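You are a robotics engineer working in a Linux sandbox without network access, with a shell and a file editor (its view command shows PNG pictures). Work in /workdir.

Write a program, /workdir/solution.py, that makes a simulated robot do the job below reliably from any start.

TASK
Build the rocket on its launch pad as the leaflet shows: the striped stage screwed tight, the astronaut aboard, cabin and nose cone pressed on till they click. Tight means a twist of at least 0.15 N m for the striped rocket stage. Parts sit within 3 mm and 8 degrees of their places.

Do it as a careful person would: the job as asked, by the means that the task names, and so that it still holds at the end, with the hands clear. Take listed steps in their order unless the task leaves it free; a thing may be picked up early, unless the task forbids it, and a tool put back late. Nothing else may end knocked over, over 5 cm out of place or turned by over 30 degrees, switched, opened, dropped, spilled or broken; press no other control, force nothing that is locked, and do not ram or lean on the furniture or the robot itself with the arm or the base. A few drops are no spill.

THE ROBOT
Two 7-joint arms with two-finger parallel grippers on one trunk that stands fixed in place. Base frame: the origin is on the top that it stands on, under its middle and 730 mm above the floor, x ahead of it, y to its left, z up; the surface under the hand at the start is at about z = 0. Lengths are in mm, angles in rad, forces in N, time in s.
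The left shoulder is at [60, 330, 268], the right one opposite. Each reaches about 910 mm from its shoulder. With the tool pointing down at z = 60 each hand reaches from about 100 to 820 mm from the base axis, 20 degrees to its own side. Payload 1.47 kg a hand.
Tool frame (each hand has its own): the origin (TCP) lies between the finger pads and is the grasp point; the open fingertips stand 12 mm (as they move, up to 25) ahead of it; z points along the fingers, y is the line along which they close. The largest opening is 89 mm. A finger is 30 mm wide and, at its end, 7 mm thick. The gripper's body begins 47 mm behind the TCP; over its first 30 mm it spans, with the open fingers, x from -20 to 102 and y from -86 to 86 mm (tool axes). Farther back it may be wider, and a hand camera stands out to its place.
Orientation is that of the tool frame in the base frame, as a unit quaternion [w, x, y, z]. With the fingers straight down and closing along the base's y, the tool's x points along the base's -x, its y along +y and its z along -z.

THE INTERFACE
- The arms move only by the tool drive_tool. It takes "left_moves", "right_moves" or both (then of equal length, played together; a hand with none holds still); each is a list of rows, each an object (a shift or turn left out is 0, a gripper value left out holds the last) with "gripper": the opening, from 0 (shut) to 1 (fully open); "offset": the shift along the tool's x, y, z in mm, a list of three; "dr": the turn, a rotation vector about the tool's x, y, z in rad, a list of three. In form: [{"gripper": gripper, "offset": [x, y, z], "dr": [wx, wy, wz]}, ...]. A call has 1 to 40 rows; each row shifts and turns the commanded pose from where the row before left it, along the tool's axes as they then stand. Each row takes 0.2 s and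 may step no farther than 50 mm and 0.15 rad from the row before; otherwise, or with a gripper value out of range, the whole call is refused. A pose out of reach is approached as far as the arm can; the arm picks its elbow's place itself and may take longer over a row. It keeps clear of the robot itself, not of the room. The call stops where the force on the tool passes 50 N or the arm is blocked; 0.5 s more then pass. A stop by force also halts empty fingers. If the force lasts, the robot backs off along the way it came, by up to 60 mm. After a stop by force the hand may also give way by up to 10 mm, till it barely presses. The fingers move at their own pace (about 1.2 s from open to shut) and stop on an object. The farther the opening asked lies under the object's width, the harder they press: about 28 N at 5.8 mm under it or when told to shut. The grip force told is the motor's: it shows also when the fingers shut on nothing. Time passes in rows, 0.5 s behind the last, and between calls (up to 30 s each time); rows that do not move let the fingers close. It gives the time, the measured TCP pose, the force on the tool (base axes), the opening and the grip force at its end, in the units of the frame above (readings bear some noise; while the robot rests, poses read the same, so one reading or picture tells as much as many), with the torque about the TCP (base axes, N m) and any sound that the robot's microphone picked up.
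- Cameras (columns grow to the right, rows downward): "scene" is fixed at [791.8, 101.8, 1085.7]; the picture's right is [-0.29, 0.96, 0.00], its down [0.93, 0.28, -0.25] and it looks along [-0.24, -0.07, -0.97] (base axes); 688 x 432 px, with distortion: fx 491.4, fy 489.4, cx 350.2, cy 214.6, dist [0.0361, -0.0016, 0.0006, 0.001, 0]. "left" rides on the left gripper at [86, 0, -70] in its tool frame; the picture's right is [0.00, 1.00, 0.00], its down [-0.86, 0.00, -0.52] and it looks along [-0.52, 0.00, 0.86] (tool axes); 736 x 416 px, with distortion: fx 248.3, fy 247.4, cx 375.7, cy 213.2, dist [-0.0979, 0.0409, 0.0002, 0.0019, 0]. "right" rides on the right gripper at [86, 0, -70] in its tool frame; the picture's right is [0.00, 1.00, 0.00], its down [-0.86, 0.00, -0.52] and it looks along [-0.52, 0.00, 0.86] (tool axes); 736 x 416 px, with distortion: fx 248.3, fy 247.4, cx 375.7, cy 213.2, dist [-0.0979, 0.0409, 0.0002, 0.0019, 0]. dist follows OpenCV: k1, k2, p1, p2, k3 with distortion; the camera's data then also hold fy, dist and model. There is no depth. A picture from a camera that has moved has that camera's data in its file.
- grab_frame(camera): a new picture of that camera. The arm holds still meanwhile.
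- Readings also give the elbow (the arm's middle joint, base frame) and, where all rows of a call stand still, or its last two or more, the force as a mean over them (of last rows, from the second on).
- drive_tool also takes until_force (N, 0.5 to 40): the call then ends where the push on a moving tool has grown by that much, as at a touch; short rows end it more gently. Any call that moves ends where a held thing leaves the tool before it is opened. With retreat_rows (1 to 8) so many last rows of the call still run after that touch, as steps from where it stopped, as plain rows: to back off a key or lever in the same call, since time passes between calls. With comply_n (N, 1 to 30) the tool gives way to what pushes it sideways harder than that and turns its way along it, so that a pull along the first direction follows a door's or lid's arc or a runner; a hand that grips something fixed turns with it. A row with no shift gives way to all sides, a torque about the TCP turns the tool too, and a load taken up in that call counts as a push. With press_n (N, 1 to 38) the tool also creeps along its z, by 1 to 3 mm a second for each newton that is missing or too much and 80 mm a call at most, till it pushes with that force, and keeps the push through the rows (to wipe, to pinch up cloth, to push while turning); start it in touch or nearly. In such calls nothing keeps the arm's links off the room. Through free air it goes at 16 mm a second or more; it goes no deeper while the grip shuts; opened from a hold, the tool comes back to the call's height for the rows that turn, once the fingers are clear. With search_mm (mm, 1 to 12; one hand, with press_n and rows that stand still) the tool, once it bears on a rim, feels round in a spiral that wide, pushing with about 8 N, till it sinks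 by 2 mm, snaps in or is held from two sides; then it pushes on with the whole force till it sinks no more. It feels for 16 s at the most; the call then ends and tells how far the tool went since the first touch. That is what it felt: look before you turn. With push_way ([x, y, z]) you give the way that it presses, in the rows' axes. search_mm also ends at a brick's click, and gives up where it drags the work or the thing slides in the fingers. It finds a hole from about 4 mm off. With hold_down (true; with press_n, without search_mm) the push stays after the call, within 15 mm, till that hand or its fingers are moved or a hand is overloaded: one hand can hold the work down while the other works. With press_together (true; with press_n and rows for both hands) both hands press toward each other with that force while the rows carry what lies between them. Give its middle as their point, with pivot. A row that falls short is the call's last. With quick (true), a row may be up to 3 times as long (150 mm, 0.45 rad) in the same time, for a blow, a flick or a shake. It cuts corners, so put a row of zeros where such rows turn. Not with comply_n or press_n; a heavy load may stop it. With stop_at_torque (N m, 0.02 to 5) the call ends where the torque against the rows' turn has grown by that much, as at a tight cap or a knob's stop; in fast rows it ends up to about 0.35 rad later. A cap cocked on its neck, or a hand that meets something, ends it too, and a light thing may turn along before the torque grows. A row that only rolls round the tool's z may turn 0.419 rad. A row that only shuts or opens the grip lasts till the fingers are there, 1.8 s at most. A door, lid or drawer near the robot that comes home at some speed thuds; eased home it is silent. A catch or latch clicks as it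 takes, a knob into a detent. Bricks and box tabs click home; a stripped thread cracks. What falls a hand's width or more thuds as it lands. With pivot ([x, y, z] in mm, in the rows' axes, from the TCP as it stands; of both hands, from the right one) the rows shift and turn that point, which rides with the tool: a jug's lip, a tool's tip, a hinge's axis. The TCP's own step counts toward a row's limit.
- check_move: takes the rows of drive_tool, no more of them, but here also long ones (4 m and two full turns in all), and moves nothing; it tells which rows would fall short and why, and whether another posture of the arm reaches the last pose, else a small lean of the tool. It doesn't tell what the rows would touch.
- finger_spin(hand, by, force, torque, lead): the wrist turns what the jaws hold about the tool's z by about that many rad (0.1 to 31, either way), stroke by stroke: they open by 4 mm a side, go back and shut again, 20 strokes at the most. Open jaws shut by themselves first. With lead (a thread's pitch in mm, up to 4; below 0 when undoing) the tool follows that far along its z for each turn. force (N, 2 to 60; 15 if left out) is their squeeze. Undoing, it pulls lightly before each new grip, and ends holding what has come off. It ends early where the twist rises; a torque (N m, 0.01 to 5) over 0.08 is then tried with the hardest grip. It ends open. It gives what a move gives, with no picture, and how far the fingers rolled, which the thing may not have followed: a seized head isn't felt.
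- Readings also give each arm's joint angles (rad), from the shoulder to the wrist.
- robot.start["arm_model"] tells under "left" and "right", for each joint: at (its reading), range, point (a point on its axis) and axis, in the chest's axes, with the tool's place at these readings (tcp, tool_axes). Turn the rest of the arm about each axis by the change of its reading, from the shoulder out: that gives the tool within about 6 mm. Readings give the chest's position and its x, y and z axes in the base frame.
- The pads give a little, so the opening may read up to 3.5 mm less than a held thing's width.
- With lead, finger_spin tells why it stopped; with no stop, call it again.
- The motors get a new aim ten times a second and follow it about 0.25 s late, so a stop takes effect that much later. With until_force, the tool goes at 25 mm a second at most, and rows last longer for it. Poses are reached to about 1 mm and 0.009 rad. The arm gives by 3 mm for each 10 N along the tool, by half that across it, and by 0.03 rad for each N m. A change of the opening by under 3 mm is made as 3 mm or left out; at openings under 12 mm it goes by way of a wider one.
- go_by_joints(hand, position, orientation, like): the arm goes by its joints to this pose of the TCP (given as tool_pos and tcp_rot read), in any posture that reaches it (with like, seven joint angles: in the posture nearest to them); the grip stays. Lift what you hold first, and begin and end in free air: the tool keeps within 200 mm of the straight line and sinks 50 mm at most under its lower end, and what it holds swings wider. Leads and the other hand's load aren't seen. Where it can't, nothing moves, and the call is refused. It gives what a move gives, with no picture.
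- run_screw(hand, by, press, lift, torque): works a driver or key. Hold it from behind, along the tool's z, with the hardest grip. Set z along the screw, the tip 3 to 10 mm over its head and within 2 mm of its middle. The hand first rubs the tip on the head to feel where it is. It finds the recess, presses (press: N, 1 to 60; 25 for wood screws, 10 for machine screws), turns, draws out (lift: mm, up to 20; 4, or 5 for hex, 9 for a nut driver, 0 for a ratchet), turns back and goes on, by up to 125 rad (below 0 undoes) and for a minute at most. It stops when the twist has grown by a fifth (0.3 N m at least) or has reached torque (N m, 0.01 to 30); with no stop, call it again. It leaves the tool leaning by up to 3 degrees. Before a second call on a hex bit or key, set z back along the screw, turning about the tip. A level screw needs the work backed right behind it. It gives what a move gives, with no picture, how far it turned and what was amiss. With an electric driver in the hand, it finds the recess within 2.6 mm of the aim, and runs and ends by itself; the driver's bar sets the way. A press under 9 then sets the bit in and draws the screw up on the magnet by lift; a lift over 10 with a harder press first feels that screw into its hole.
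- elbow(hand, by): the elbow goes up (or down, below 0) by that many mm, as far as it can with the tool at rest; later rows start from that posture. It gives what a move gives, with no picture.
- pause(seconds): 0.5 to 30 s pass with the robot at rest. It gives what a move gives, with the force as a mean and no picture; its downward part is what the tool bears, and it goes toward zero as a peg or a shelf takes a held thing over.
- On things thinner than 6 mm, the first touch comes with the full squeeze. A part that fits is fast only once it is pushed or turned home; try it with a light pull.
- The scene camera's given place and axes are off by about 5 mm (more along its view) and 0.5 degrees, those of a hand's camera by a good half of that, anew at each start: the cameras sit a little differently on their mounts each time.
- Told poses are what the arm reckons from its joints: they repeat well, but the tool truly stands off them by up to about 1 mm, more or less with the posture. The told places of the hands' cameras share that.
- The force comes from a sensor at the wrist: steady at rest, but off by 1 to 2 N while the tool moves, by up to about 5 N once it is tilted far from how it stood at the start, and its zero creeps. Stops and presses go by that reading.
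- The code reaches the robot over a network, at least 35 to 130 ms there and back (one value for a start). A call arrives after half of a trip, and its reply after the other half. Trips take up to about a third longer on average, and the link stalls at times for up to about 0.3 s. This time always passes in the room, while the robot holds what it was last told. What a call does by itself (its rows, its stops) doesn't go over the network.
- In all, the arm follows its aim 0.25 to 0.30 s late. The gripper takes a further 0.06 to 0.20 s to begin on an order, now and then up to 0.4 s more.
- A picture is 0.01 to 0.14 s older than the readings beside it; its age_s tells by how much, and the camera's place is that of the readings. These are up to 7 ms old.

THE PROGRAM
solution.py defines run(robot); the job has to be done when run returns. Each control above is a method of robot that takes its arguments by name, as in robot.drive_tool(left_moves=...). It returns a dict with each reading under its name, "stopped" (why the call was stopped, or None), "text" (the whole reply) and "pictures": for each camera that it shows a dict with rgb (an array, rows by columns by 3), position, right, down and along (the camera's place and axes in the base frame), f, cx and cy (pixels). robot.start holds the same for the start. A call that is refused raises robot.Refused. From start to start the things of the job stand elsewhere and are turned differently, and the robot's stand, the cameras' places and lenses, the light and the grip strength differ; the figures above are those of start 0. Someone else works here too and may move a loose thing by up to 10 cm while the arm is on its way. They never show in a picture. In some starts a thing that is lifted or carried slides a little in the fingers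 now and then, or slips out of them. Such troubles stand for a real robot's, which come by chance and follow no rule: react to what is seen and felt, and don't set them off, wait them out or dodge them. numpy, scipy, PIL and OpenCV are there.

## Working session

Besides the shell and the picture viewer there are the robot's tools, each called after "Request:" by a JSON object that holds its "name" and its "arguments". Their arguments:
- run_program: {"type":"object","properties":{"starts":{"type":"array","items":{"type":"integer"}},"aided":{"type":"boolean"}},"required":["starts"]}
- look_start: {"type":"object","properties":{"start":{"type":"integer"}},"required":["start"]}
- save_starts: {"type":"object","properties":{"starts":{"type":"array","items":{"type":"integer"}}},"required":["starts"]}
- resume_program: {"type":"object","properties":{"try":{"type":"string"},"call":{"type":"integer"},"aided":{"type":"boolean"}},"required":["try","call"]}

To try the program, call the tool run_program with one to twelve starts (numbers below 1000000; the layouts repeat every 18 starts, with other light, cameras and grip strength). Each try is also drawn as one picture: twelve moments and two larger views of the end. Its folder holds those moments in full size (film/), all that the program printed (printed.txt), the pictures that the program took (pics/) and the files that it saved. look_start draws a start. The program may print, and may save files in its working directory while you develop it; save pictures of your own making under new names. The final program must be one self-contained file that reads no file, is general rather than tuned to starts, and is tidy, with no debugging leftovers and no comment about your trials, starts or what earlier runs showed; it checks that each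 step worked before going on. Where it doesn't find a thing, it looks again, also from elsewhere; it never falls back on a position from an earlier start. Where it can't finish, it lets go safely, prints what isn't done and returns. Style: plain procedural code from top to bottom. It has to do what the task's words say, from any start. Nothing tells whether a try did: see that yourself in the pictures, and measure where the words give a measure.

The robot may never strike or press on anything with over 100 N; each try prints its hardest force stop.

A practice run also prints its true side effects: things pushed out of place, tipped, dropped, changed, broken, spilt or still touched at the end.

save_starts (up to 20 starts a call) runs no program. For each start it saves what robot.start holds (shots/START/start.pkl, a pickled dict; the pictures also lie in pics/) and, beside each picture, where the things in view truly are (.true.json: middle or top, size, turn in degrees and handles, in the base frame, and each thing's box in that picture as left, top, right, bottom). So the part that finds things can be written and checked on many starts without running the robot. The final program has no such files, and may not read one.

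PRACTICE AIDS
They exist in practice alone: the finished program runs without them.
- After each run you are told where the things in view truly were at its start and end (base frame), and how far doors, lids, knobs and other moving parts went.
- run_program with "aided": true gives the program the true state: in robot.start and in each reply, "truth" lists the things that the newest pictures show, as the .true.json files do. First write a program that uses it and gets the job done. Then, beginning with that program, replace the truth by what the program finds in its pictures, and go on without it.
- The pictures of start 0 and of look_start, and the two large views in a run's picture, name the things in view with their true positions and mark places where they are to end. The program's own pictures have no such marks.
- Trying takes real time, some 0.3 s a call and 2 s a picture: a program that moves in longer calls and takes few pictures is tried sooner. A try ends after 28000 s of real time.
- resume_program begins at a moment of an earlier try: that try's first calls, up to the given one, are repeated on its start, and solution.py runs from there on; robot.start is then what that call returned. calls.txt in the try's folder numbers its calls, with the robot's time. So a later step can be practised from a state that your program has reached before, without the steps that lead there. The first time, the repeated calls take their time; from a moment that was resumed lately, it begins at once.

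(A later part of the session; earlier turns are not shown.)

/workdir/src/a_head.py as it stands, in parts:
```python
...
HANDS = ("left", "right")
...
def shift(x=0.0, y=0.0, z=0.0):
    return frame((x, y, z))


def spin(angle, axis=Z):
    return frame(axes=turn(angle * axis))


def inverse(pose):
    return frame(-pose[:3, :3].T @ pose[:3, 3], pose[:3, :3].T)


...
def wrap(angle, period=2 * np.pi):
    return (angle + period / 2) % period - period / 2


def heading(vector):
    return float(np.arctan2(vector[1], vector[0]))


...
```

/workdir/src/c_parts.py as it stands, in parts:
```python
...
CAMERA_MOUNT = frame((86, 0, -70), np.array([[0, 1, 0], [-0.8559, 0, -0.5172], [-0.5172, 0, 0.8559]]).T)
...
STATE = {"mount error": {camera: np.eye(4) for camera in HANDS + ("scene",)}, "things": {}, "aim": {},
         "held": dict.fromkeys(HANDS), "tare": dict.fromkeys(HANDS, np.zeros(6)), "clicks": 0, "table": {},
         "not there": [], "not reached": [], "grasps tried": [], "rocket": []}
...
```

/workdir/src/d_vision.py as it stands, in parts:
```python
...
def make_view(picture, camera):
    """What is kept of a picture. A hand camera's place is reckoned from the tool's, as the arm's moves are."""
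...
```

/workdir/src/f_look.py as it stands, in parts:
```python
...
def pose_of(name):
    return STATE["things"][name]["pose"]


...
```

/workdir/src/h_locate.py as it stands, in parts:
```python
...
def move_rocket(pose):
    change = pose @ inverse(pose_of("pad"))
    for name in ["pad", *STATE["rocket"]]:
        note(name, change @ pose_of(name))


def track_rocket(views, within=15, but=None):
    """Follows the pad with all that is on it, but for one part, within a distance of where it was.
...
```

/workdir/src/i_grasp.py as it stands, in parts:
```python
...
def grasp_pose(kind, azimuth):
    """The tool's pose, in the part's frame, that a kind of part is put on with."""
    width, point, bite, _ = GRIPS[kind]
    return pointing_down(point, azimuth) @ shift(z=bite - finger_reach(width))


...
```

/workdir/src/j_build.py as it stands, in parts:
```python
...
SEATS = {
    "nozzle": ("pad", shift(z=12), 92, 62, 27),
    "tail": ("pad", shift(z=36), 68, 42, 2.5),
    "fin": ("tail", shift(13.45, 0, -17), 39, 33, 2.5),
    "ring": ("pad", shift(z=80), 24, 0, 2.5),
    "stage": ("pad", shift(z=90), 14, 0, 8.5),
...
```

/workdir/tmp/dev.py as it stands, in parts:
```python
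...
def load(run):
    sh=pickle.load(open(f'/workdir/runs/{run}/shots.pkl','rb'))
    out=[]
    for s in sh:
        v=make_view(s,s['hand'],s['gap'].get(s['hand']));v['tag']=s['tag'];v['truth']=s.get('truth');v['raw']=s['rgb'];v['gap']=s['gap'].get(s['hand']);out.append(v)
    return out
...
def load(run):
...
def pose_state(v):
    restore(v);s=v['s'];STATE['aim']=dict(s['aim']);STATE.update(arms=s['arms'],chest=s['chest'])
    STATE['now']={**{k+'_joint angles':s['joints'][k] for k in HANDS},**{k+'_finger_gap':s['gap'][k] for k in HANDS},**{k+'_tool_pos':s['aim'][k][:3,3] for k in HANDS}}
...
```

Request:
{"name": "run_program", "arguments": {"starts": [303,307], "aided": true}}

```text
start 303: the program ran to its end; ended at 393 s after 217 calls; force stops 0; side effects: none; picture: runs/043_start303/film.png
truly, at the start (base frame, mm): launch pad middle [436.0, 56.0, 52.0], turned -148.0 degrees; rocket nozzle middle [356.0, -307.0, 24.0], turned -95.0 degrees; slotted tail section middle [434.0, -221.0, 34.0], turned 48.0 degrees; locking ring middle [468.0, -370.0, 14.0], turned 161.0 degrees; rocket fin middle [554.0, 330.0, 43.0], turned 87.0 degrees; rocket fin middle [504.0, 332.0, 43.0], turned 87.0 degrees; rocket fin middle [454.0, 335.0, 43.0], turned 87.0 degrees; rocket fin middle [404.0, 337.0, 43.0], turned 87.0 degrees; astronaut figure middle [638.0, 118.0, 23.0], turned -33.0 degrees; striped rocket stage middle [576.0, -56.0, 24.0], turned -18.0 degrees; rocket cabin middle [605.0, 522.0, 28.0], turned -101.0 degrees; nose cone middle [465.0, 545.0, 23.0], turned 0.0 degrees; hull board middle [480.0, -240.0, 6.0], turned 89.0 degrees; toy rocket leaflet middle [190.0, 42.0, 133.0], turned 89.0 degrees; fin board middle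 [492.0, 394.0, 17.0], turned 87.0 degrees
truly, at the end (base frame, mm): launch pad middle [436.0, 56.0, 52.0], turned -148.0 degrees; rocket nozzle middle [437.0, 55.0, 24.0], turned -53.0 degrees; slotted tail section middle [436.0, 56.0, 58.0], turned 33.0 degrees; locking ring middle [468.0, -370.0, 14.0], turned 161.0 degrees; rocket fin middle [417.0, 86.0, 49.0], turned 123.0 degrees; rocket fin middle [467.0, 75.0, 49.0], turned 33.0 degrees; rocket fin middle [406.0, 37.0, 49.0], turned -147.0 degrees; rocket fin middle [456.0, 26.0, 49.0], turned -58.0 degrees; astronaut figure middle [638.0, 118.0, 23.0], turned -33.0 degrees; striped rocket stage middle [576.0, -56.0, 24.0], turned -18.0 degrees; rocket cabin middle [605.0, 522.0, 28.0], turned -102.0 degrees; nose cone middle [461.0, 547.0, 22.0], turned -2.0 degrees; toy rocket leaflet middle [190.0, 42.0, 133.0], turned 89.0 degrees; hull board middle [480.0, -240.0, 6.0], turned 89.0 degrees; fin board middle [492.0, 394.0, 17.0], turned 87.0 degrees
TRUTH moved nose cone [465. 545.  23.] [461. 547.  22.] at 231.4 step fin 1
dev stop
Not done: put_on ring, put_on stage, screw_tight stage, put_on cabin, press_home cabin, put_on astronaut, put_on nose, press_home nose
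real 556 cpu 126 MB 356 pictures 55 sim 392.9

start 307: the program ran to its end; ended at 534 s after 285 calls; force stops 0; side effects: none; picture: runs/043_start307/film.png
truly, at the start (base frame, mm): launch pad middle [413.0, -106.0, 52.0], turned 90.0 degrees; rocket nozzle middle [576.0, -184.0, 12.0], turned -126.0 degrees; slotted tail section middle [418.0, -293.0, 34.0], turned 110.0 degrees; locking ring middle [392.0, -397.0, 17.0], turned -137.0 degrees; rocket fin middle [532.0, 169.0, 43.0], turned 84.0 degrees; rocket fin middle [482.0, 175.0, 43.0], turned 84.0 degrees; rocket fin middle [433.0, 180.0, 43.0], turned 84.0 degrees; rocket fin middle [383.0, 186.0, 43.0], turned 84.0 degrees; astronaut figure middle [418.0, 54.0, 23.0], turned -31.0 degrees; striped rocket stage middle [652.0, -162.0, 29.0], turned 15.0 degrees; rocket cabin middle [588.0, 253.0, 32.0], turned 165.0 degrees; nose cone middle [509.0, 89.0, 20.0], turned 131.0 degrees; hull board middle [481.0, -398.0, 6.0], turned 87.0 degrees; fin board middle [474.0, 237.0, 17.0], turned 84.0 degrees; toy rocket leaflet middle [169.0, -41.0, 133.0], turned 94.0 degrees
truly, at the end (base frame, mm): launch pad middle [413.0, -107.0, 52.0], turned 90.0 degrees; rocket nozzle middle [413.0, -106.0, 24.0], turned -114.0 degrees; slotted tail section middle [413.0, -107.0, 58.0], turned 0.0 degrees; locking ring middle [392.0, -397.0, 17.0], turned -137.0 degrees; rocket fin middle [413.0, -71.0, 49.0], turned 90.0 degrees; rocket fin middle [377.0, -107.0, 49.0], turned -180.0 degrees; rocket fin middle [448.0, -107.0, 49.0], turned 0.0 degrees; rocket fin middle [413.0, -143.0, 49.0], turned -90.0 degrees; astronaut figure middle [418.0, 54.0, 23.0], turned -31.0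 degrees; striped rocket stage middle [652.0, -162.0, 29.0], turned 15.0 degrees; rocket cabin middle [587.0, 253.0, 32.0], turned 165.0 degrees; nose cone middle [509.0, 89.0, 20.0], turned 131.0 degrees; toy rocket leaflet middle [169.0, -41.0, 133.0], turned 94.0 degrees; hull board middle [481.0, -398.0, 6.0], turned 87.0 degrees; fin board middle [474.0, 237.0, 17.0], turned 84.0 degrees
put_on tail: the tail slipped out of the right hand
TRUTH slid fin 4 [-0.3  1.3  3.8] dtilt 4.0
dev stop
Not done: put_on ring, put_on stage, screw_tight stage, put_on cabin, press_home cabin, put_on astronaut, put_on nose, press_home nose
real 795 cpu 254 MB 357 pictures 74 sim 533.6
```

```bash
cd /workdir; cp old/final_041.py solution.py; for s in 303 307; do grep -m3 '   pad at' runs/043_start$s/log.txt | cut -c1-400; grep -v 'in hand evidence\|   track\|planned\|over seat\|seat check\|gripped' runs/043_start$s/log.txt | sed -n '/== 3 /,/== 7 /p' | cut -c1-170; done
```

```text
   pad at [436.4  55.4  52.5] tilt 0 | truth off [ 0.4 -0.6  0.5] tilt 0 dyaw 0.9 {'left': [-2.4, -1.6, -0.2, 7.3, 4.8, -0.4], 'right': [-1.4, 3.0, -1.0, 1.7, -0.9, -2.0], 'scene': [3.1, 0.6, 4.7, -1.0, 0.8, -10.5]}
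== 3 put_on fin 1 time 208.3 call 99 real 307 shots 31
   search fin 1 2 130 0.48 at [553.7 330.6  42.1] tilt 2 | truth off [-0.3  0.6 -0.9] tilt 2 dyaw 0.4
   last look, share 0.49 [-0.07  0.02  0.75] deg [ 0.17  0.1  -0.12]
TRUTH moved nose cone [465. 545.  23.] [461. 547.  22.] at 231.4 step fin 1
   truth in hand fin 1 [-0.2 -0.4 -0.3] dtilt 0.2
   pixels 4.397356770800343
   in hand [-0.01 -0.02 -0.01] deg [-0.07  0.   -0.  ]
   truth in hand fin 1 [ 0.1  0.8 -0.3] dtilt 0.0
   pixels 4.639419379743572
   in hand [ 0.15 -0.05 -2.46] deg [-0.25 -0.4   0.01]
   pad moved [0.36 0.99 0.15] deg [-0.06  0.03  0.32]
   guide tail [0.08 0.29 0.02] deg [-0.02 -0.01  0.1 ]
   left 41.2 [ 0.64 -0.13] [-0.3   0.    0.4  -0.01 -0.05  0.  ]
   left 41.1 [ 0.94 -0.03] [ 0.1   0.2   0.6  -0.04  0.    0.  ]
   left 40.9 [ 0.74 -0.03] [ 0.3   0.   -0.1  -0.01  0.04  0.  ]
   left 1.1 [ 0.64 -0.43] [ 0.2   0.1   1.   -0.02  0.05  0.  ]
== 4 put_on fin 2 time 258.1 call 132 real 375 shots 37
   search fin 2 2 130 0.49 at [503.8 333.1  42.9] tilt 1 | truth off [-0.2  1.1 -0.1] tilt 2 dyaw 0.2
   last look, share 0.49 [ 0.06 -0.01 -0.14] deg [-0.05 -0.02  0.07]
   truth in hand fin 2 [ 0.8 -0.4 -0.3] dtilt 0.7
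   pixels 4.002790392215218
   in hand [-0.01 -0.03 -0.02] deg [-0.04 -0.   -0.  ]
   truth in hand fin 2 [ 0.9 -0.7 -1.1] dtilt 0.0
   pixels 0.0
   in hand [-0.01 -0.   -0.02] deg [-0.04  0.    0.  ]
   pad moved [-0.27 -0.07  0.24] deg [ 0.06  0.09 -0.57]
   guide tail [ 0.09 -0.07  0.  ] deg [0.   0.02 0.23]
   left 37.9 [0.73 0.16] [0.3  0.   0.6  0.   0.04 0.  ]
   left -1.5 [ 0.03 -0.24] [-0.1   0.1  -0.2  -0.01 -0.03  0.  ]
== 5 put_on fin 3 time 300.9 call 160 real 433 shots 43
   search fin 3 2 130 0.49 at [453.5 335.4  42.8] tilt 2 | truth off [-0.5  0.4 -0.2] tilt 2 dyaw 0.3
   last look, share 0.47 [-0.18 -0.18  0.28] deg [0.03 0.11 0.22]
   truth in hand fin 3 [ 1.2 -0.4 -0.5] dtilt 0.3
   pixels 0.0
   in hand [-0.02 -0.03 -0.03] deg [-0.03  0.   -0.01]
   truth in hand fin 3 [ 0.2  0.5 -0.4] dtilt 0.0
   pixels 0.0
   in hand [-0.04 -0.   -0.05] deg [-0.04  0.01  0.01]
   pad moved [ 0.05 -0.02  0.45] deg [-0.   -0.1   0.02]
   guide tail [-0.22 -0.03  0.01] deg [ 0.   -0.02  0.15]
   left -1.5 [ 0.3  -0.15] [-0.4  -0.1  -0.5   0.01 -0.04  0.  ]
== 6 put_on fin 4 time 342.9 call 186 real 490 shots 49
   search fin 4 2 130 0.50 at [403.6 337.9  43.2] tilt 1 | truth off [-0.4  0.9  0.2] tilt 2 dyaw 0.3
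   last look, share 0.50 [-0.18 -0.17  0.29] deg [0.08 0.26 0.24]
   truth in hand fin 4 [ 1.  -0.3  0.1] dtilt 0.2
   pixels 0.0
   in hand [-0.02 -0.02 -0.03] deg [-0.03  0.02 -0.01]
   truth in hand fin 4 [ 0.3 -0.6  0.3] dtilt 0.0
   pixels 0.0
   in hand [-0.07  0.01 -0.07] deg [-0.05  0.05  0.01]
   pad moved [ 0.37 -0.25  0.35] deg [ 0.1   0.   -0.03]
   guide tail [ 0.07 -0.06 -0.  ] deg [ 0.01 -0.01  0.24]
   left 39.3 [0.48 0.58] [ 0.1  -0.4   0.9   0.06  0.01 -0.01]
   left 39.2 [0.78 0.38] [-0.2  -0.4   1.2   0.07  0.01  0.  ]
   left -0.7 [ 0.28 -0.22] [-0.7  -0.1   1.2   0.   -0.03  0.  ]
== 7 put_on ring time 392.9 call 217 real 556 shots 55
   pad at [ 411.7 -106.5   52.3] tilt 0 | truth off [-1.3 -0.5  0.3] tilt 0 dyaw 0.5 {'left': [1.3, 0.8, 3.8, 2.7, -1.6, -2.5], 'right': [0.1, 3.0, -1.2, 0.1, 4.5, -1.1], 'scene': [4.8, 1.1, 5.7, 7.4, -7.4, -1.0]}
== 3 put_on fin 1 time 374.0 call 177 real 593 shots 50
   search fin 1 2 130 0.52 at [531.1 169.4  42.6] tilt 1 | truth off [-0.9  0.4 -0.4] tilt 2 dyaw -0.1
   last look, share 0.50 [ 0.31  0.24 -0.51] deg [-0.18 -0.51 -0.36]
   truth in hand fin 1 [ 0.  -1.4 -0.6] dtilt 0.8
   pixels 0.0
   in hand [-0.01 -0.01 -0.02] deg [-0.02 -0.   -0.02]
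   truth in hand fin 1 [ 1.  -1.5 -0.2] dtilt 0.0
   pixels 0.0
   in hand [-0.02  0.02 -0.03] deg [-0.01 -0.   -0.01]
   pad moved [-0.12  0.12 -0.04] deg [-0.05  0.06 -0.01]
   guide tail [-0.03  0.08  0.01] deg [ 0.   -0.01  0.06]
   left -1.3 [ 0.42 -0.32] [ 0.1   0.5   0.8  -0.04  0.04 -0.01]
== 4 put_on fin 2 time 410.6 call 204 real 641 shots 56
   search fin 2 2 130 0.51 at [481.5 175.2  42.8] tilt 1 | truth off [-0.5  0.2 -0.2] tilt 2 dyaw -0.4
   last look, share 0.49 [ 0.33  0.24 -0.92] deg [-0.41 -0.6  -0.28]
   truth in hand fin 2 [ 0.  -0.2 -0.5] dtilt 1.3
   pixels 0.0
   in hand [-0.   -0.   -0.02] deg [-0.   -0.   -0.02]
   truth in hand fin 2 [ 1.7 -0.3 -0.5] dtilt 1.0
   pixels 0.0
   in hand [-0.02 -0.   -0.03] deg [-0.01  0.   -0.02]
   pad moved [-0.35  0.   -0.27] deg [ 0.06 -0.04 -0.18]
   guide tail [ 0.06 -0.04 -0.  ] deg [0.02 0.   0.12]
   left 36.4 [-0.05 -0.34] [-0.3   0.3  -0.3   0.04 -0.    0.  ]
   left -1.1 [-0.15 -0.14] [-0.2  0.4  0.4  0.  -0.   0. ]
== 5 put_on fin 3 time 451.4 call 232 real 694 shots 62
   search fin 3 2 130 0.53 at [431.6 180.9  42.6] tilt 1 | truth off [-1.4  0.9 -0.4] tilt 2 dyaw 0.1
   last look, share 0.54 [-0.04  0.11  0.08] deg [ 0.09  0.05 -0.18]
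   truth in hand fin 3 [ 0.7 -1.4 -0.3] dtilt 0.4
   pixels 0.0
   in hand [-0.    0.01 -0.02] deg [ 0.01  0.01 -0.03]
   truth in hand fin 3 [-0.2  0.3 -1. ] dtilt 0.0
   pixels 0.0
   in hand [-0.02 -0.01 -0.03] deg [-0.01  0.01 -0.02]
   pad moved [ 0.66 -0.25  0.41] deg [0.03 0.08 0.33]
   guide tail [-0.    0.05 -0.  ] deg [-0.   -0.01 -0.19]
   left -1.1 [ 0.08 -0.51] [ 0.5   0.4   1.4  -0.02  0.09  0.  ]
== 6 put_on fin 4 time 490.1 call 259 real 740 shots 68
   search fin 4 2 130 0.50 at [382.1 186.4  43.1] tilt 1 | truth off [-0.9  0.4  0.1] tilt 2 dyaw -0.1
   last look, share 0.51 [ 0.28  0.32 -0.43] deg [-0.16 -0.44 -0.51]
   truth in hand fin 4 [-0.5 -1.3 -0.1] dtilt 0.8
   pixels 0.0
   in hand [-0.01 -0.01 -0.01] deg [-0.01  0.   -0.02]
TRUTH slid fin 4 [-0.3  1.3  3.8] dtilt 4.0
   pixels 14.049085683866593
   in hand [1.58 0.01 2.57] deg [ 0.01 -4.02  0.01]
   pad moved [-0.37 -0.27  0.05] deg [ 0.06 -0.01  0.01]
   guide tail [ 0.01 -0.08 -0.02] deg [ 0.    0.01 -0.01]
   left 0.6 [ 0.35 -0.16] [-0.2   0.8   0.5  -0.01  0.02  0.01]
== 7 put_on ring time 533.6 call 285 real 795 shots 74
```

```bash
cd /workdir; cat tmp/dev.py
```

```text
import pickle,time,sys
import glob
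for f in sorted(glob.glob('/workdir/src/[a-m]_*.py')): exec(compile(open(f).read(),f,'exec'))
np.set_printoptions(precision=2,suppress=True,linewidth=170)
def load(run):
    sh=pickle.load(open(f'/workdir/runs/{run}/shots.pkl','rb'))
    out=[]
    for s in sh:
        v=make_view(s,s['hand'],s['gap'].get(s['hand']));v['tag']=s['tag'];v['truth']=s.get('truth');v['raw']=s['rgb'];v['gap']=s['gap'].get(s['hand']);out.append(v)
    return out
def truth(v,name):
    return [t for t in v['truth'] if name in t['name']]
def draw(v,things,size=330,half=None,others=(),at=None,label=''):
    shape,pose=things[0]
    c=project(v,carry(pose,shape['middle']) if at is None else np.array(at,float))
    if half is None: half=np.abs(project(v,carry(pose,shape['corners']))-c).max()*1.25
    k=size/(2*half)
    M=np.array([[k,0,size/2-k*c[0]],[0,k,size/2-k*c[1]]])
    im=cv2.warpAffine(np.ascontiguousarray(v['raw'][...,::-1]),M,(size,size),flags=cv2.INTER_CUBIC)
    for shape,pose in things:
        P,T=seen_outline(v,shape,pose,others)
        if len(P)==0: continue
        g,d,cl=match_edges(v,P,T,2)
        for p,dd,cc in zip(project(v,P)@M[:,:2].T+M[:,2],d,cl):
            cv2.circle(im,(int(p[0]*16),int(p[1]*16)),14,(0,255,0) if abs(dd)<.8 and cc>.3 else (255,0,255),-1,cv2.LINE_AA,4)
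    cv2.putText(im,label,(2,12),0,.42,(0,255,255),1)
    return im
def sheet(ims,cols=4,out='/workdir/tmp/a.png'):
    ims=list(ims)
    while len(ims)%cols: ims.append(np.zeros_like(ims[0]))
    cv2.imwrite(out,np.vstack([np.hstack(ims[i:i+cols]) for i in range(0,len(ims),cols)]))
def dimfit(build,par,groups,fixed=(),cams=False,reaches=(5,4,3,2,2,1.5,1.5),slack=(20,20,20,.5,.5,.5),others=(),psl=2.,vsl=.3):
    """groups: list of [pose, views]; par dict"""
    names=[k for k in par if k not in fixed];p0=dict(par)
    for reach in reaches:
        shape=build(**par);pert=[build(**dict(par,**{k:par[k]+.03})) for k in names]
        nv=sum(len(g[1]) for g in groups)
        n=len(names)+6*len(groups)+12+3*nv;Js=[];rs=[];iv=0;rr=[]
        for gi,(pose,views) in enumerate(groups):
            mid=carry(pose,shape['middle'])
            for v in views:
                P,T=seen_outline(v,shape,pose,others);iv+=1
                if len(P)<5: continue
                g,d,cl=match_edges(v,P,T,reach);w=cl/(1+(d/(.4*reach))**2)/.6;rr.append(d[cl>.3])
                J=np.zeros((len(P),n));eye=carry(inverse(pose),camera_pose(v)[:3,3]);L=carry(inverse(pose),P)
                for k,sp in enumerate(pert):
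                    Q,TQ=outline(sp,eye);D=((L[:,None]-Q[None])**2).sum(-1);j=D.argmin(1)
                    dd=Q[j]-L;dd-=TQ[j]*(dd*TQ[j]).sum(1,keepdims=True);dd[np.linalg.norm(dd,axis=1)>.1]=0
                    J[:,k]=((dd@pose[:3,:3].T)*g).sum(1)/.03
                o=len(names)+6*gi;J[:,o:o+6]=np.c_[g,np.cross(P-mid,g)]
                Cp=camera_pose(v);o=len(names)+6*len(groups)+6*(v['camera']=='right')
                J[:,o:o+6]=-np.c_[g@Cp[:3,:3],np.cross(P-Cp[:3,3],g)@Cp[:3,:3]]
                o=n-3*nv+3*(iv-1);J[:,o:o+3]=g
                Js.append(J*w[:,None]);rs.append(d*w)
        sl=np.r_[[psl]*len(names),list(slack)*len(groups),([5,5,5,.01,.01,.01] if cams else [1e-6]*6)*2,[vsl]*(3*nv)]
        Js.append(np.diag(1/sl));rs.append(np.zeros(n))
        x=np.linalg.lstsq(np.vstack(Js),np.concatenate(rs),rcond=None)[0]
        for k,nm in enumerate(names): par[nm]+=x[k]
        for gi,g in enumerate(groups):
            o=len(names)+6*gi;g[0]=moved(g[0],x[o:o+6],carry(g[0],shape['middle']))
        for i,h in enumerate(HANDS):
            o=len(names)+6*len(groups)+6*i;STATE['mount error'][h]=STATE['mount error'][h]@frame(x[o:o+3],turn(x[o+3:o+6]))
    print({k:round(float(v),2) for k,v in par.items()},'mad px',round(float(np.median(np.abs(np.concatenate(rr)))),3),'view shifts rms',x[n-3*nv:].reshape(-1,3).std(0))
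    for pose,_ in groups: print('  pose',pose[:3,3],'axis',pose[:3,2].round(3),'yaw',round(np.degrees(heading(pose[:3,0])),1))
    if cams:
        for h in HANDS: print(h,STATE['mount error'][h][:3,3],turn_vector(STATE['mount error'][h][:3,:3])*1000)
    return build(**par)
def plane(v,o,u,w,ur,vr,ppm=5,st=10):
    a=np.arange(ur[0],ur[1],1/ppm);b=np.arange(vr[1],vr[0],-1/ppm)
    m=project(v,np.array(o,float)+a[None,:,None]*np.array(u)+b[:,None,None]*np.array(w)).astype(np.float32)
    im=cv2.remap(np.ascontiguousarray(v['raw'][...,::-1]),m[...,0],m[...,1],cv2.INTER_CUBIC)
    for a in range(int(np.ceil(ur[0]/st))*st,ur[1],st):
        x=int((a-ur[0])*ppm);cv2.putText(im,str(a),(x+1,10),0,.35,(0,255,255),1);im[::8,x]=(0,255,255)
    for b in range(int(np.ceil(vr[0]/st))*st,vr[1],st):
        y=min(int((vr[1]-b)*ppm),len(im)-1);cv2.putText(im,str(b),(1,y-1),0,.35,(0,255,255),1);im[y,::8]=(0,255,255)
    return im
def sideview(v,o,ax=Z,z0=-10):
    d=np.array(o)-camera_pose(v)[:3,3];u=unit(np.cross(d,ax))
    return plane(v,o,u,ax,(-38,38),(z0,z0+76))
def topview(v,o,yaw=0):
    return plane(v,o,level(np.radians(yaw)),level(np.radians(yaw+90)),(-38,38),(-38,38))

def load(run):
    sh=pickle.load(open(glob.glob(f'/workdir/runs/{run}*/shots.pkl')[0],'rb'))
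    out=[]
    for s in sh:
        if 'arms' in s:
            STATE.update(arms=s['arms'],chest=s['chest'],now={**{h+'_joint angles':s['joints'][h] for h in HANDS},**{h+'_finger_gap':s['gap'][h] for h in HANDS},**{h+'_tool_pos':s['aim'][h][:3,3] for h in HANDS}})
        v=make_view(s,s['hand']);v.update(tag=s['tag'],truth=s.get('truth'),raw=s['rgb'],gap=s['gap'].get(s['hand']),s=s);out.append(v)
    if 'cal' in sh[-1]: STATE['mount error']=sh[-1]['cal']
    return out
def ls(sh):
    print(' '.join(f"{i}:{v['camera'][0]}:{v['tag']}@{v['s']['time']:.0f}" for i,v in enumerate(sh)))
def crop(v,at,half=70,size=420,label=''):
    c=project(v,np.array(at,float));k=size/(2*half)
    im=cv2.warpAffine(np.ascontiguousarray(v['raw'][...,::-1]),np.array([[k,0,size/2-k*c[0]],[0,k,size/2-k*c[1]]]),(size,size),flags=cv2.INTER_CUBIC)
    cv2.putText(im,label,(2,12),0,.42,(0,255,255),1);return im
def rel(sh,i,j,h):
    v=dict(sh[j]);T=v['tool'] if v['camera']==h else v['s']['aim'][h]
    D=sh[i]['tool']@inverse(T);v['told']=D@v['told'];v['blockers']=[(a,D@b,c) for a,b,c in v['blockers']];return v

def restore(v):
    """STATE as it was when the picture was taken"""
    s=v['s'];STATE['things'].clear()
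    for n,p in s['things'].items(): note(n,p.copy())
    for n,p in s.get('inhand',{}).items():
        if n in STATE['things']: STATE['things'][n]['in hand']=p.copy()
    STATE['rocket']=list(s.get('rocket',[]));STATE['held']=dict(s['held']);STATE['mount error']=dict(s['cal']);STATE['table']=dict(s.get('table',{}))
WORDS=dict(pad='launch pad', nozzle='nozzle', tail='tail', ring='locking', fin='rocket fin', astronaut='astro', stage='stage', cabin='cabin', nose='nose', leaflet='leaflet')
def tru(v,name,m=None):
    T=[t for t in v['truth'] or [] if WORDS.get(kind_of(name),name) in t['name']]
    if m is None: m=middle_of(name)
    return min(T,key=lambda t:np.linalg.norm(m-t['centre'])) if T else None
def pose_state(v):
    restore(v);s=v['s'];STATE['aim']=dict(s['aim']);STATE.update(arms=s['arms'],chest=s['chest'])
    STATE['now']={**{k+'_joint angles':s['joints'][k] for k in HANDS},**{k+'_finger_gap':s['gap'][k] for k in HANDS},**{k+'_tool_pos':s['aim'][k][:3,3] for k in HANDS}}
def load_sv(run,n=None):
    keep,T=pickle.load(open(glob.glob(f'/workdir/tmp/sv/{run}*.pkl')[0],'rb'));out=[]
    for s in keep[:n]:
        STATE.update(arms=s['arms'],chest=s['chest'],now={**{h+'_joint angles':s['joints'][h] for h in HANDS},**{h+'_finger_gap':s['gap'][h] for h in HANDS},**{h+'_tool_pos':s['aim'][h][:3,3] for h in HANDS}})
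        v=make_view(s,s['hand']);v.update(tag=s['tag'],truth=s.get('truth'),raw=s['rgb'],s=s);out.append(v)
    STATE['things'].clear();STATE['mount error']={c:np.eye(4) for c in STATE['mount error']};STATE['not there']=[]
    return out,{k:[t for n,t in T.items() if WORDS.get(k,k) in n][0] for k in SHAPES if any(WORDS.get(k,k) in n for n in T)}
```

```bash
cd /workdir; export OMP_NUM_THREADS=1; cat > tmp/t101.py <<'E'
exec(open('/workdir/tmp/dev.py').read())
import json
def picview(d,tag,gap=4):
    j=json.load(open(f'/workdir/runs/{d}/pics/{tag}.json'));hand=tag.split('_')[1]
    j['rgb']=cv2.imread(f'/workdir/runs/{d}/pics/{tag}.png')[...,::-1]
    R=np.array([j['right'],j['down'],j['along']]).T@CAMERA_MOUNT[:3,:3].T
    STATE['now'][hand+'_tool_pos']=np.array(j['position'])-R@CAMERA_MOUNT[:3,3];STATE['now'][hand+'_finger_gap']=gap
    global mask_robot
    v=make_view(j,hand);v['raw']=j['rgb'];v['unobstructed'][:]=1;v['unobstructed'][-40:,130:-110]=0;return v
if __name__=='__main__':
  for dev,d,tags in (('043_start303','041_start303',(135,165,192,214,236,266,332,351,374,401,468,497)),('043_start307','042_start307',(140,191,200,210,226,275,285,294,304,340,372,401))):
    sh=load(dev);pose_state(sh[-1]);pad0=pose_of('pad')
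    for n in list(STATE['things']):
        if n not in ('pad','nozzle','tail'): del STATE['things'][n]
    STATE['rocket']=['nozzle','tail'];STATE['held']=dict.fromkeys(HANDS)
    ims=[]
    for t in tags:
        v=picview(d,f'{t}_left');move_rocket(pad0)
        ok=track_rocket([v]);
        P=pose_of('pad')
        rel=[inverse(P@spin(k*np.pi/2)@shift(z=36)@SEATS['fin'][1])@v['tool'] for k in range(4)];r=max(rel,key=lambda r:r[0,3])
        print(t,ok,P[:3,3],round(np.degrees(heading(P[:3,0])),2),'tool in seat',r[:3,3],'z axis',r[:3,2]*57.3,'yaw',round(np.degrees(wrap(heading(r[:3,1])-np.pi/2,np.pi)),2),'pitch',round(np.degrees(r[2,1]),2))
    del sh
E
python3 tmp/t101.py; python3 -c "
exec(open('/workdir/tmp/dev.py').read());print(grasp_pose('fin',0)[:3,3]+[0,0,53])"
```

```text
   track [0.55 0.54 0.54] [ 0.53  0.38 -0.23] yaw 0.4
135 True [437.2   56.37   1.16] 32.63 tool in seat [ 27.14   0.86 104.72] z axis [ -0.07  -0.14 -57.3 ] yaw -0.3 pitch -0.14
   track [0.53 0.52 0.52] [0.42 0.35 0.06] yaw 0.3
165 True [437.1   56.34   1.45] 32.5 tool in seat [ 29.46   0.24 105.7 ] z axis [  0.34  -0.39 -57.3 ] yaw 0.12 pitch -0.39
   track [0.5  0.49 0.5 ] [ 0.39  0.57 -0.25] yaw -1.3
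192 True [437.07  56.56   1.14] 30.87 tool in seat [ 27.98  -0.67 105.78] z axis [  0.03   0.04 -57.3 ] yaw -0.88 pitch 0.04
   track [0.49 0.47 0.48] [ 0.69  0.66 -0.39] yaw -1.4
214 True [437.37  56.65   1.  ] 30.76 tool in seat [ 30.13  -0.71 109.31] z axis [ -8.93   0.1  -56.6 ] yaw -0.39 pitch 0.04
   track [0.5  0.48 0.49] [ 0.56  0.69 -0.34] yaw -1.2
236 True [437.24  56.68   1.05] 30.99 tool in seat [ 30.58  -0.71 109.13] z axis [ -9.2    0.37 -56.56] yaw -1.29 pitch 0.17
   track [0.49 0.47 0.47] [ 0.6   0.68 -0.41] yaw -1.3
266 True [437.28  56.67   0.98] 30.92 tool in seat [ 29.93  -0.62 109.26] z axis [ -9.29   0.43 -56.54] yaw -1.06 pitch 0.27
   track [0.51 0.5  0.5 ] [ 0.85  0.63 -0.52] yaw 0.3
332 True [437.53  56.62   0.87] 32.5 tool in seat [ 30.34  -3.17 110.74] z axis [ -1.92   0.31 -57.27] yaw -2.86 pitch 0.22
   track [0.51 0.5  0.49] [ 0.68  0.62 -0.39] yaw -0.2
351 True [437.36  56.61   1.  ] 32.01 tool in seat [ 29.73  -0.71 110.53] z axis [ -2.12   0.19 -57.26] yaw 0.39 pitch 0.21
   track [0.51 0.5  0.47] [ 0.76  0.46 -0.48] yaw -0.4
374 True [437.43  56.45   0.91] 31.82 tool in seat [ 30.16  -0.03 110.76] z axis [ -2.1    0.27 -57.26] yaw 0.26 pitch 0.28
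   track [0.52 0.51 0.5 ] [ 0.83  0.57 -0.41] yaw 0.6
401 True [437.51  56.57   0.97] 32.8 tool in seat [ 30.02  -1.   111.31] z axis [ -1.94   0.35 -57.27] yaw -1.17 pitch 0.31
   track [0.56 0.55 0.53] [ 1.13  0.02 -0.23] yaw -0.1
468 True [437.81  56.01   1.16] 32.13 tool in seat [ 28.57   0.32 105.55] z axis [ -0.     0.35 -57.3 ] yaw 0.33 pitch -0.35
   track [0.48 0.47 0.46] [ 0.74  0.42 -0.49] yaw 0.3
497 True [437.41  56.41   0.9 ] 32.46 tool in seat [ 28.96   0.38 105.17] z axis [ -0.2    0.07 -57.3 ] yaw 0.59 pitch 0.07
   track [0.59 0.59 0.58] [ 0.01  1.25 -0.31] yaw -0.0
140 True [ 411.88 -105.66    0.38] -0.32 tool in seat [ 28.95   0.1  106.25] z axis [ -0.28  -0.14 -57.3 ] yaw 0.06 pitch -0.14
   track [0.57 0.57 0.54] [ 0.7   1.33 -0.06] yaw 0.2
191 True [ 412.58 -105.58    0.63] -0.07 tool in seat [ 28.47   0.06 112.05] z axis [ -4.28   0.53 -57.14] yaw -0.18 pitch -0.52
   track [0.54 0.53 0.56] [0.23 1.4  0.07] yaw 7.3
200 True [ 412.1  -105.51    0.76] 7.02 tool in seat [ 26.59  -4.61 109.38] z axis [  6.38  -0.03 -56.95] yaw -6.87 pitch -0.74
   track [0.54 0.54 0.55] [ 0.35  1.5  -0.31] yaw 5.0
210 True [ 412.22 -105.41    0.38] 4.73 tool in seat [ 26.06  -3.38 110.18] z axis [  6.37   0.25 -56.95] yaw -4.58 pitch -0.76
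   track [0.54 0.53 0.53] [ 0.54  1.25 -0.02] yaw 0.1
226 True [ 412.42 -105.66    0.67] -0.22 tool in seat [ 26.99   0.14 110.23] z axis [  6.29   0.59 -56.95] yaw 0.48 pitch -0.54
   track [0.57 0.56 0.56] [ 0.68  1.35 -0.31] yaw 0.1
275 True [ 412.55 -105.55    0.38] -0.18 tool in seat [ 29.21   0.92 106.33] z axis [  0.01  -0.01 -57.3 ] yaw 0.73 pitch 0.01
   track [0.58 0.57 0.55] [ 0.39  1.4  -0.17] yaw -0.1
285 True [ 412.26 -105.5     0.52] -0.4 tool in seat [ 29.62   0.65 105.81] z axis [ -0.13  -0.36 -57.3 ] yaw 0.74 pitch 0.36
   track [0.57 0.56 0.55] [ 0.58  0.9  -0.23] yaw -0.1
294 True [ 412.46 -106.01    0.46] -0.42 tool in seat [ 28.62   0.53 105.53] z axis [  0.03  -0.32 -57.3 ] yaw 0.69 pitch 0.32
   track [0.58 0.57 0.56] [ 0.28  1.33 -0.18] yaw -0.2
304 True [ 412.16 -105.57    0.51] -0.48 tool in seat [ 28.73   0.15 105.65] z axis [  0.12  -0.18 -57.3 ] yaw 0.14 pitch 0.18
   track [0.55 0.54 0.53] [ 0.57  1.35 -0.22] yaw -0.3
340 True [ 412.44 -105.56    0.47] -0.64 tool in seat [ 28.78  -0.06 105.79] z axis [ -0.02  -0.06 -57.3 ] yaw 0.32 pitch 0.06
   track [0.45 0.5  0.49] [-0.41  1.69 -0.35] yaw -0.3
372 True [ 411.46 -105.22    0.33] -0.54 tool in seat [ 29.22   0.21 105.23] z axis [ -0.01   0.08 -57.3 ] yaw -0.43 pitch 0.08
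   track [0.46 0.46 0.45] [-0.21  1.34 -0.24] yaw -0.1
401 True [ 411.66 -105.57    0.45] -0.43 tool in seat [ 28.98  -0.64 105.78] z axis [  0.23   0.25 -57.3 ] yaw -0.64 pitch 0.25
[ 29.     0.   105.75]
```

```bash
cd /workdir; python3 - <<'E'
import cv2,numpy as np
rows=[]
for d,tags in (('041_start303',(160,165,188,192,214,266,307,328,332,351,442,493,497)),('042_start307',(186,191,200,226,246,271,275,285,304,313,336,340,368))):
    ims=[]
    for t in tags:
        im=cv2.resize(cv2.imread(f'runs/{d}/pics/{t}_left.png')[190:330,362:402],None,fx=3.2,fy=3.2,interpolation=cv2.INTER_CUBIC)
        im=(255*(im/255.)**0.6).astype(np.uint8)
        im[::32,::4]=(0,255,255)
        cv2.putText(im,str(t),(5,15),0,0.5,(255,0,0),1); ims.append(im)
    rows.append(np.hstack(ims))
cv2.imwrite('tmp/a.png',np.vstack(rows))
E
```

```text
(no output)
```

View /workdir/tmp/a.png

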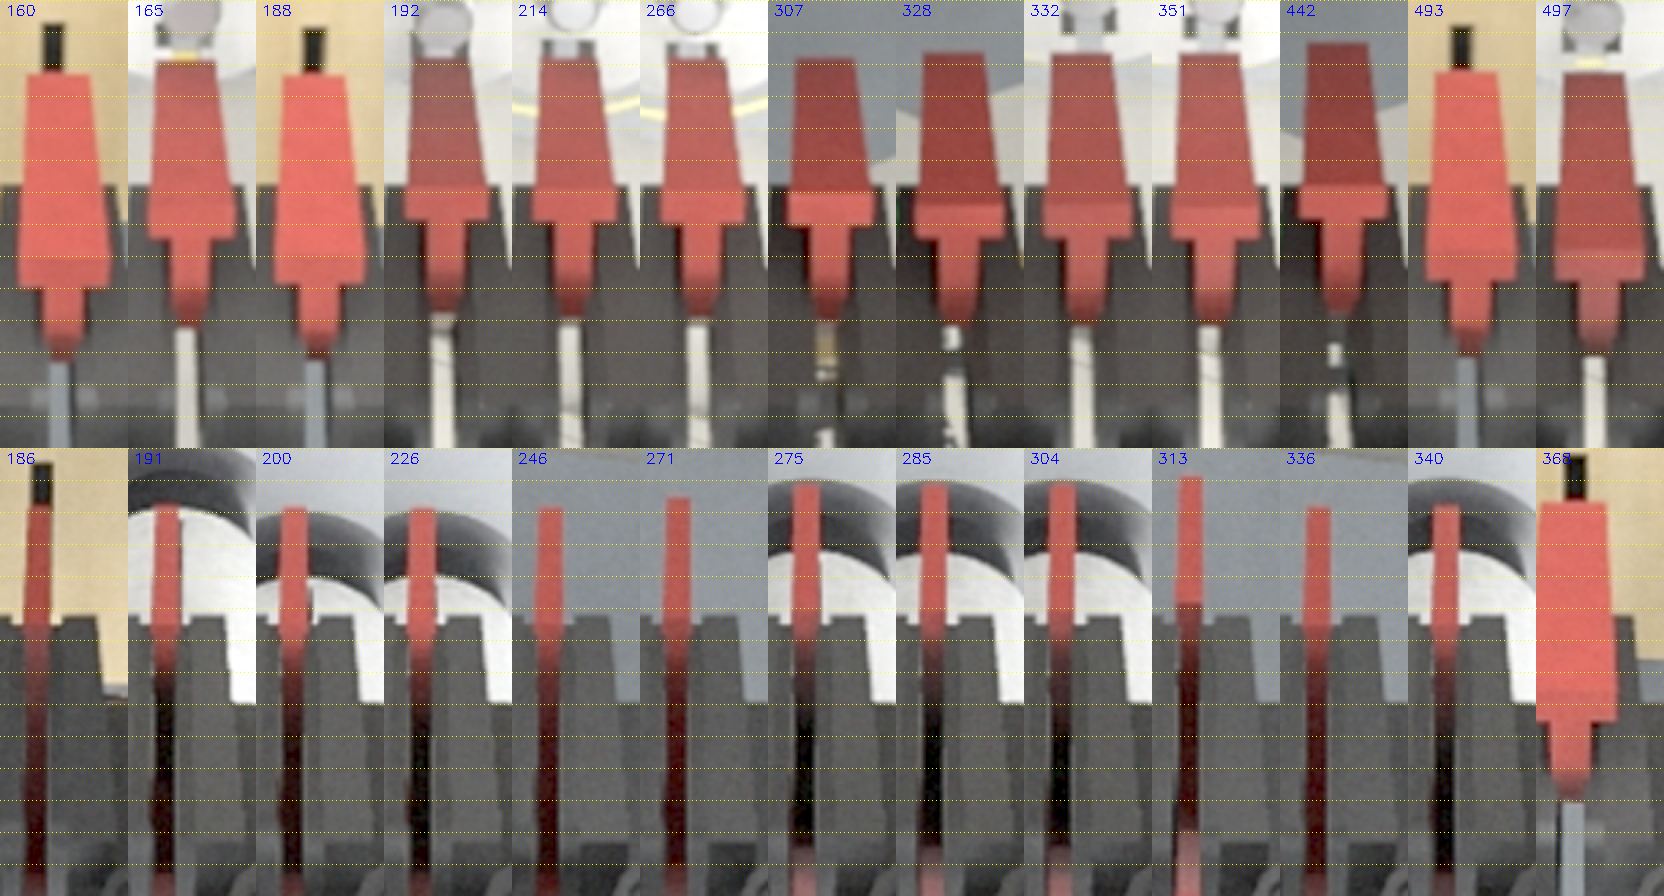

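```bash
cd /workdir; export OMP_NUM_THREADS=1; python3 - <<'E'
import glob,re,collections
C=collections.defaultdict(list)
for f in sorted(glob.glob('runs/0[2-4]*/log.txt')):
    if int(f[5:8])<24: continue
    s=open(f).read()
    for blk in re.split(r'\n(?=== )',s)[1:]:
        m=re.match(r'== \d+ put_on (\w+)',blk)
        if not m: continue
        n=len(re.findall(r'\n   left ',blk)); slid='TRUTH slid' in blk
        C[m.group(1)].append(n)
        if n>6 or slid or 'go in' in blk: print(f[5:-8],m.group(1),n,re.findall(r'TRUTH slid.*',blk)[:2],'NOT IN' if 'go in' in blk else '')
for k,v in C.items(): print(k,len(v),sorted(collections.Counter(v).items()))
E
grep -h -B3 -A1 "missed the" runs/0[2-4]*/log.txt | cut -c1-200 | head -60; grep "TRUTH moved" runs/0[34]*/log.txt | cut -c1-150 | head -40
```

```text
024_start26 fin 15 ['TRUTH slid fin 1 [0.7 0.8 5. ] dtilt 4.0'] 
024_start28 tail 1 ['TRUTH slid tail [ 0.9 -0.5  7.8] dtilt 1.0'] 
025_start32 tail 1 ['TRUTH slid tail [ 0.  -0.1  0.5] dtilt -179.6', 'TRUTH slid tail [-0.9 -0.8  0.2] dtilt 146.5'] 
025_start32 fin 7 [] 
025_start32 cabin 1 ['TRUTH slid cabin [-0.3 -2.7  3.2] dtilt -0.2'] 
025_start65 stage 1 ['TRUTH slid stage [ 1.2 -0.4  6.5] dtilt 0.0'] 
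029_start36 cabin 1 ['TRUTH slid cabin [ 5.4  0.7 23.7] dtilt 158.9', 'TRUTH slid cabin [-1.2 -0.4 28.5] dtilt 180.0'] 
029_start38 astronaut 2 ['TRUTH slid astronaut [ 3.2 -1.7 -1.7] dtilt 4.1'] 
032_start36 cabin 1 ['TRUTH slid cabin [4.2 1.  6.4] dtilt 30.4', 'TRUTH slid cabin [2.6 0.  4.9] dtilt 11.8'] 
032_start40 fin 1 ['TRUTH slid fin 4 [1.  0.7 4.7] dtilt 0.2'] 
032_start41 fin 5 ['TRUTH slid fin 3 [-9.2 -0.5 32.1] dtilt 59.0'] 
032_start41 stage 1 ['TRUTH slid stage [1.1 0.2 6.5] dtilt 1.0'] 
032_start41 astronaut 1 ['TRUTH slid astronaut [3.7 0.5 1.5] dtilt 9.3'] 
032_start46 fin 1 ['TRUTH slid fin 2 [-1.3 -0.5  4. ] dtilt -0.1', 'TRUTH slid fin 2 [-0.8 -0.   7.2] dtilt 1.0'] 
032_start46 fin 37 ['TRUTH slid fin 3 [-0.1  0.9  5.5] dtilt 4.0'] NOT IN
040_start103 nose 1 ['TRUTH slid nose [-0.7  0.4  4.4] dtilt 0.3'] 
040_start209 nose 1 ['TRUTH slid nose [-0.4  0.3 -0.8] dtilt -6.2'] 
043_start307 fin 1 ['TRUTH slid fin 4 [-0.3  1.3  3.8] dtilt 4.0'] 
nozzle 32 [(0, 2), (1, 30)]
tail 31 [(1, 27), (2, 4)]
fin 127 [(0, 3), (1, 92), (2, 11), (3, 11), (4, 4), (5, 3), (7, 1), (15, 1), (37, 1)]
ring 30 [(0, 5), (1, 24), (2, 1)]
stage 26 [(0, 1), (1, 24), (2, 1)]
cabin 25 [(1, 18), (2, 5), (3, 2)]
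astronaut 25 [(0, 2), (1, 21), (2, 2)]
nose 23 [(0, 1), (1, 22)]
   planned right 16.910695237337244
   last look, share 0.56 [-0.14 -0.27  0.5 ] deg [ 0.17 -0.1  -0.38]
   gripped fin 3 3.9 25.5
put_on fin 3: the fingers missed the fin 3
   search fin 3 2 130 0.60 at [392.1  81.8   4.7] tilt 91 | truth off [ 0.1 -0.2  1.7] tilt 90 dyaw 0.9
--
   planned left 10.067142002864422
   last look, share 0.54 [-0.1   0.76  0.18] deg [ 0.39  0.01 -1.55]
   gripped fin 3 3.9 25.8
put_on fin 3: the fingers missed the fin 3
   search fin 3 2 130 0.60 at [411.1  64.5   4.5] tilt 91 | truth off [0.1 0.5 1.5] tilt 90 dyaw 0.4
runs/030_start36/log.txt:TRUTH moved nose cone [398. 404.  31.] [399. 404.  66.] at 150.2 step pad
runs/030_start36/log.txt:TRUTH moved nose cone [399. 404.  66.] [ 415. -214.   57.] at 156.8 step pad
runs/030_start36/log.txt:TRUTH moved nose cone [ 415. -214.   57.] [ 416. -215.   31.] at 171.8 step pad
runs/030_start36/log.txt:TRUTH moved nose cone [ 416. -215.   31.] [ 415. -215.   66.] at 201.0 step pad
runs/030_start36/log.txt:TRUTH moved nose cone [ 415. -215.   66.] [ 405. -243.   77.] at 209.8 step pad
runs/030_start36/log.txt:TRUTH moved nose cone [ 405. -243.   77.] [ 404. -244.   81.] at 213.9 step pad
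runs/032_start36/log.txt:TRUTH moved toy rocket leaflet [174.   6. 133.] [180.   4. 133.] at 922.7 step cabin
runs/040_start104/log.txt:TRUTH moved toy rocket leaflet [228. 256. 133.] [246. 243. 133.] at 1613.6 step nose
runs/040_start250/log.txt:TRUTH moved striped rocket stage [467. -85.  29.] [467. -86.  64.] at 162.5 step pad
runs/040_start250/log.txt:TRUTH moved striped rocket stage [467. -86.  64.] [ 421. -190.   70.] at 169.2 step pad
runs/040_start250/log.txt:TRUTH moved striped rocket stage [ 421. -190.   70.] [ 425. -185.   41.] at 183.1 step nozzle
runs/040_start33/log.txt:TRUTH moved nose cone [465. 545.  23.] [461. 547.  22.] at 230.7 step fin 1
runs/043_start303/log.txt:TRUTH moved nose cone [465. 545.  23.] [461. 547.  22.] at 231.4 step fin 1
```

```bash
cd /workdir; ls runs/042_start306/pics/*.png | xargs -n1 basename | sort -n | sed 's/.png//' | tr '\n' ' '; python3 - <<'E'
import cv2,numpy as np,glob
num=lambda f:int(f.split('/')[-1].split('_')[0])
rows=[]
for d,a,b in (('042_start306',225,275),('042_start307',413,443)):
    fs=sorted([f for f in glob.glob(f'runs/{d}/pics/*right.png') if a<=num(f)<=b],key=num)[:9]
    ims=[]
    for f in fs:
        im=cv2.resize(cv2.imread(f),None,fx=.7,fy=.7); cv2.putText(im,d[-3:]+' '+f.split('/')[-1],(5,15),0,0.5,(255,0,0),1); ims.append(im)
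    while len(ims)%3: ims.append(ims[0]*0)
    rows+=[np.hstack(ims[k:k+3]) for k in range(0,len(ims),3)]
cv2.imwrite('tmp/a.png',np.vstack(rows))
E
```

```text
000_left 000_right 000_scene 006_left 009_left 011_left 015_right 018_right 020_right 023_scene 026_left 029_right 034_left 036_left 038_left 041_left 043_left 047_right 049_right 051_right 054_right 056_right 061_right 064_right 068_right 073_right 078_right 085_right 091_right 093_right 098_right 103_right 108_right 115_right 120_left 123_left 127_left 133_left 137_left 144_left 148_left 151_left 155_left 161_left 165_left 174_left 178_left 181_left 185_left 190_left 195_left 202_left 208_left 210_left 214_left 220_left 224_left 240_left 247_right 249_right 252_right 262_right 264_right 266_right 268_right 272_right 277_right 281_right 289_right 293_right 295_right 300_right 306_right 310_right 316_right 320_left 326_left 344_left 364_left 379_left 398_left 422_left 429_left 431_left 435_left 440_left 444_left 451_left 455_left 471_left 473_left 477_left 482_left 486_left 492_left 496_left 498_left 504_left 509_left 513_left 521_left 523_left 527_left 532_left 536_left 545_left 547_left 551_left 556_left 560_left 566_left 569_left 
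```

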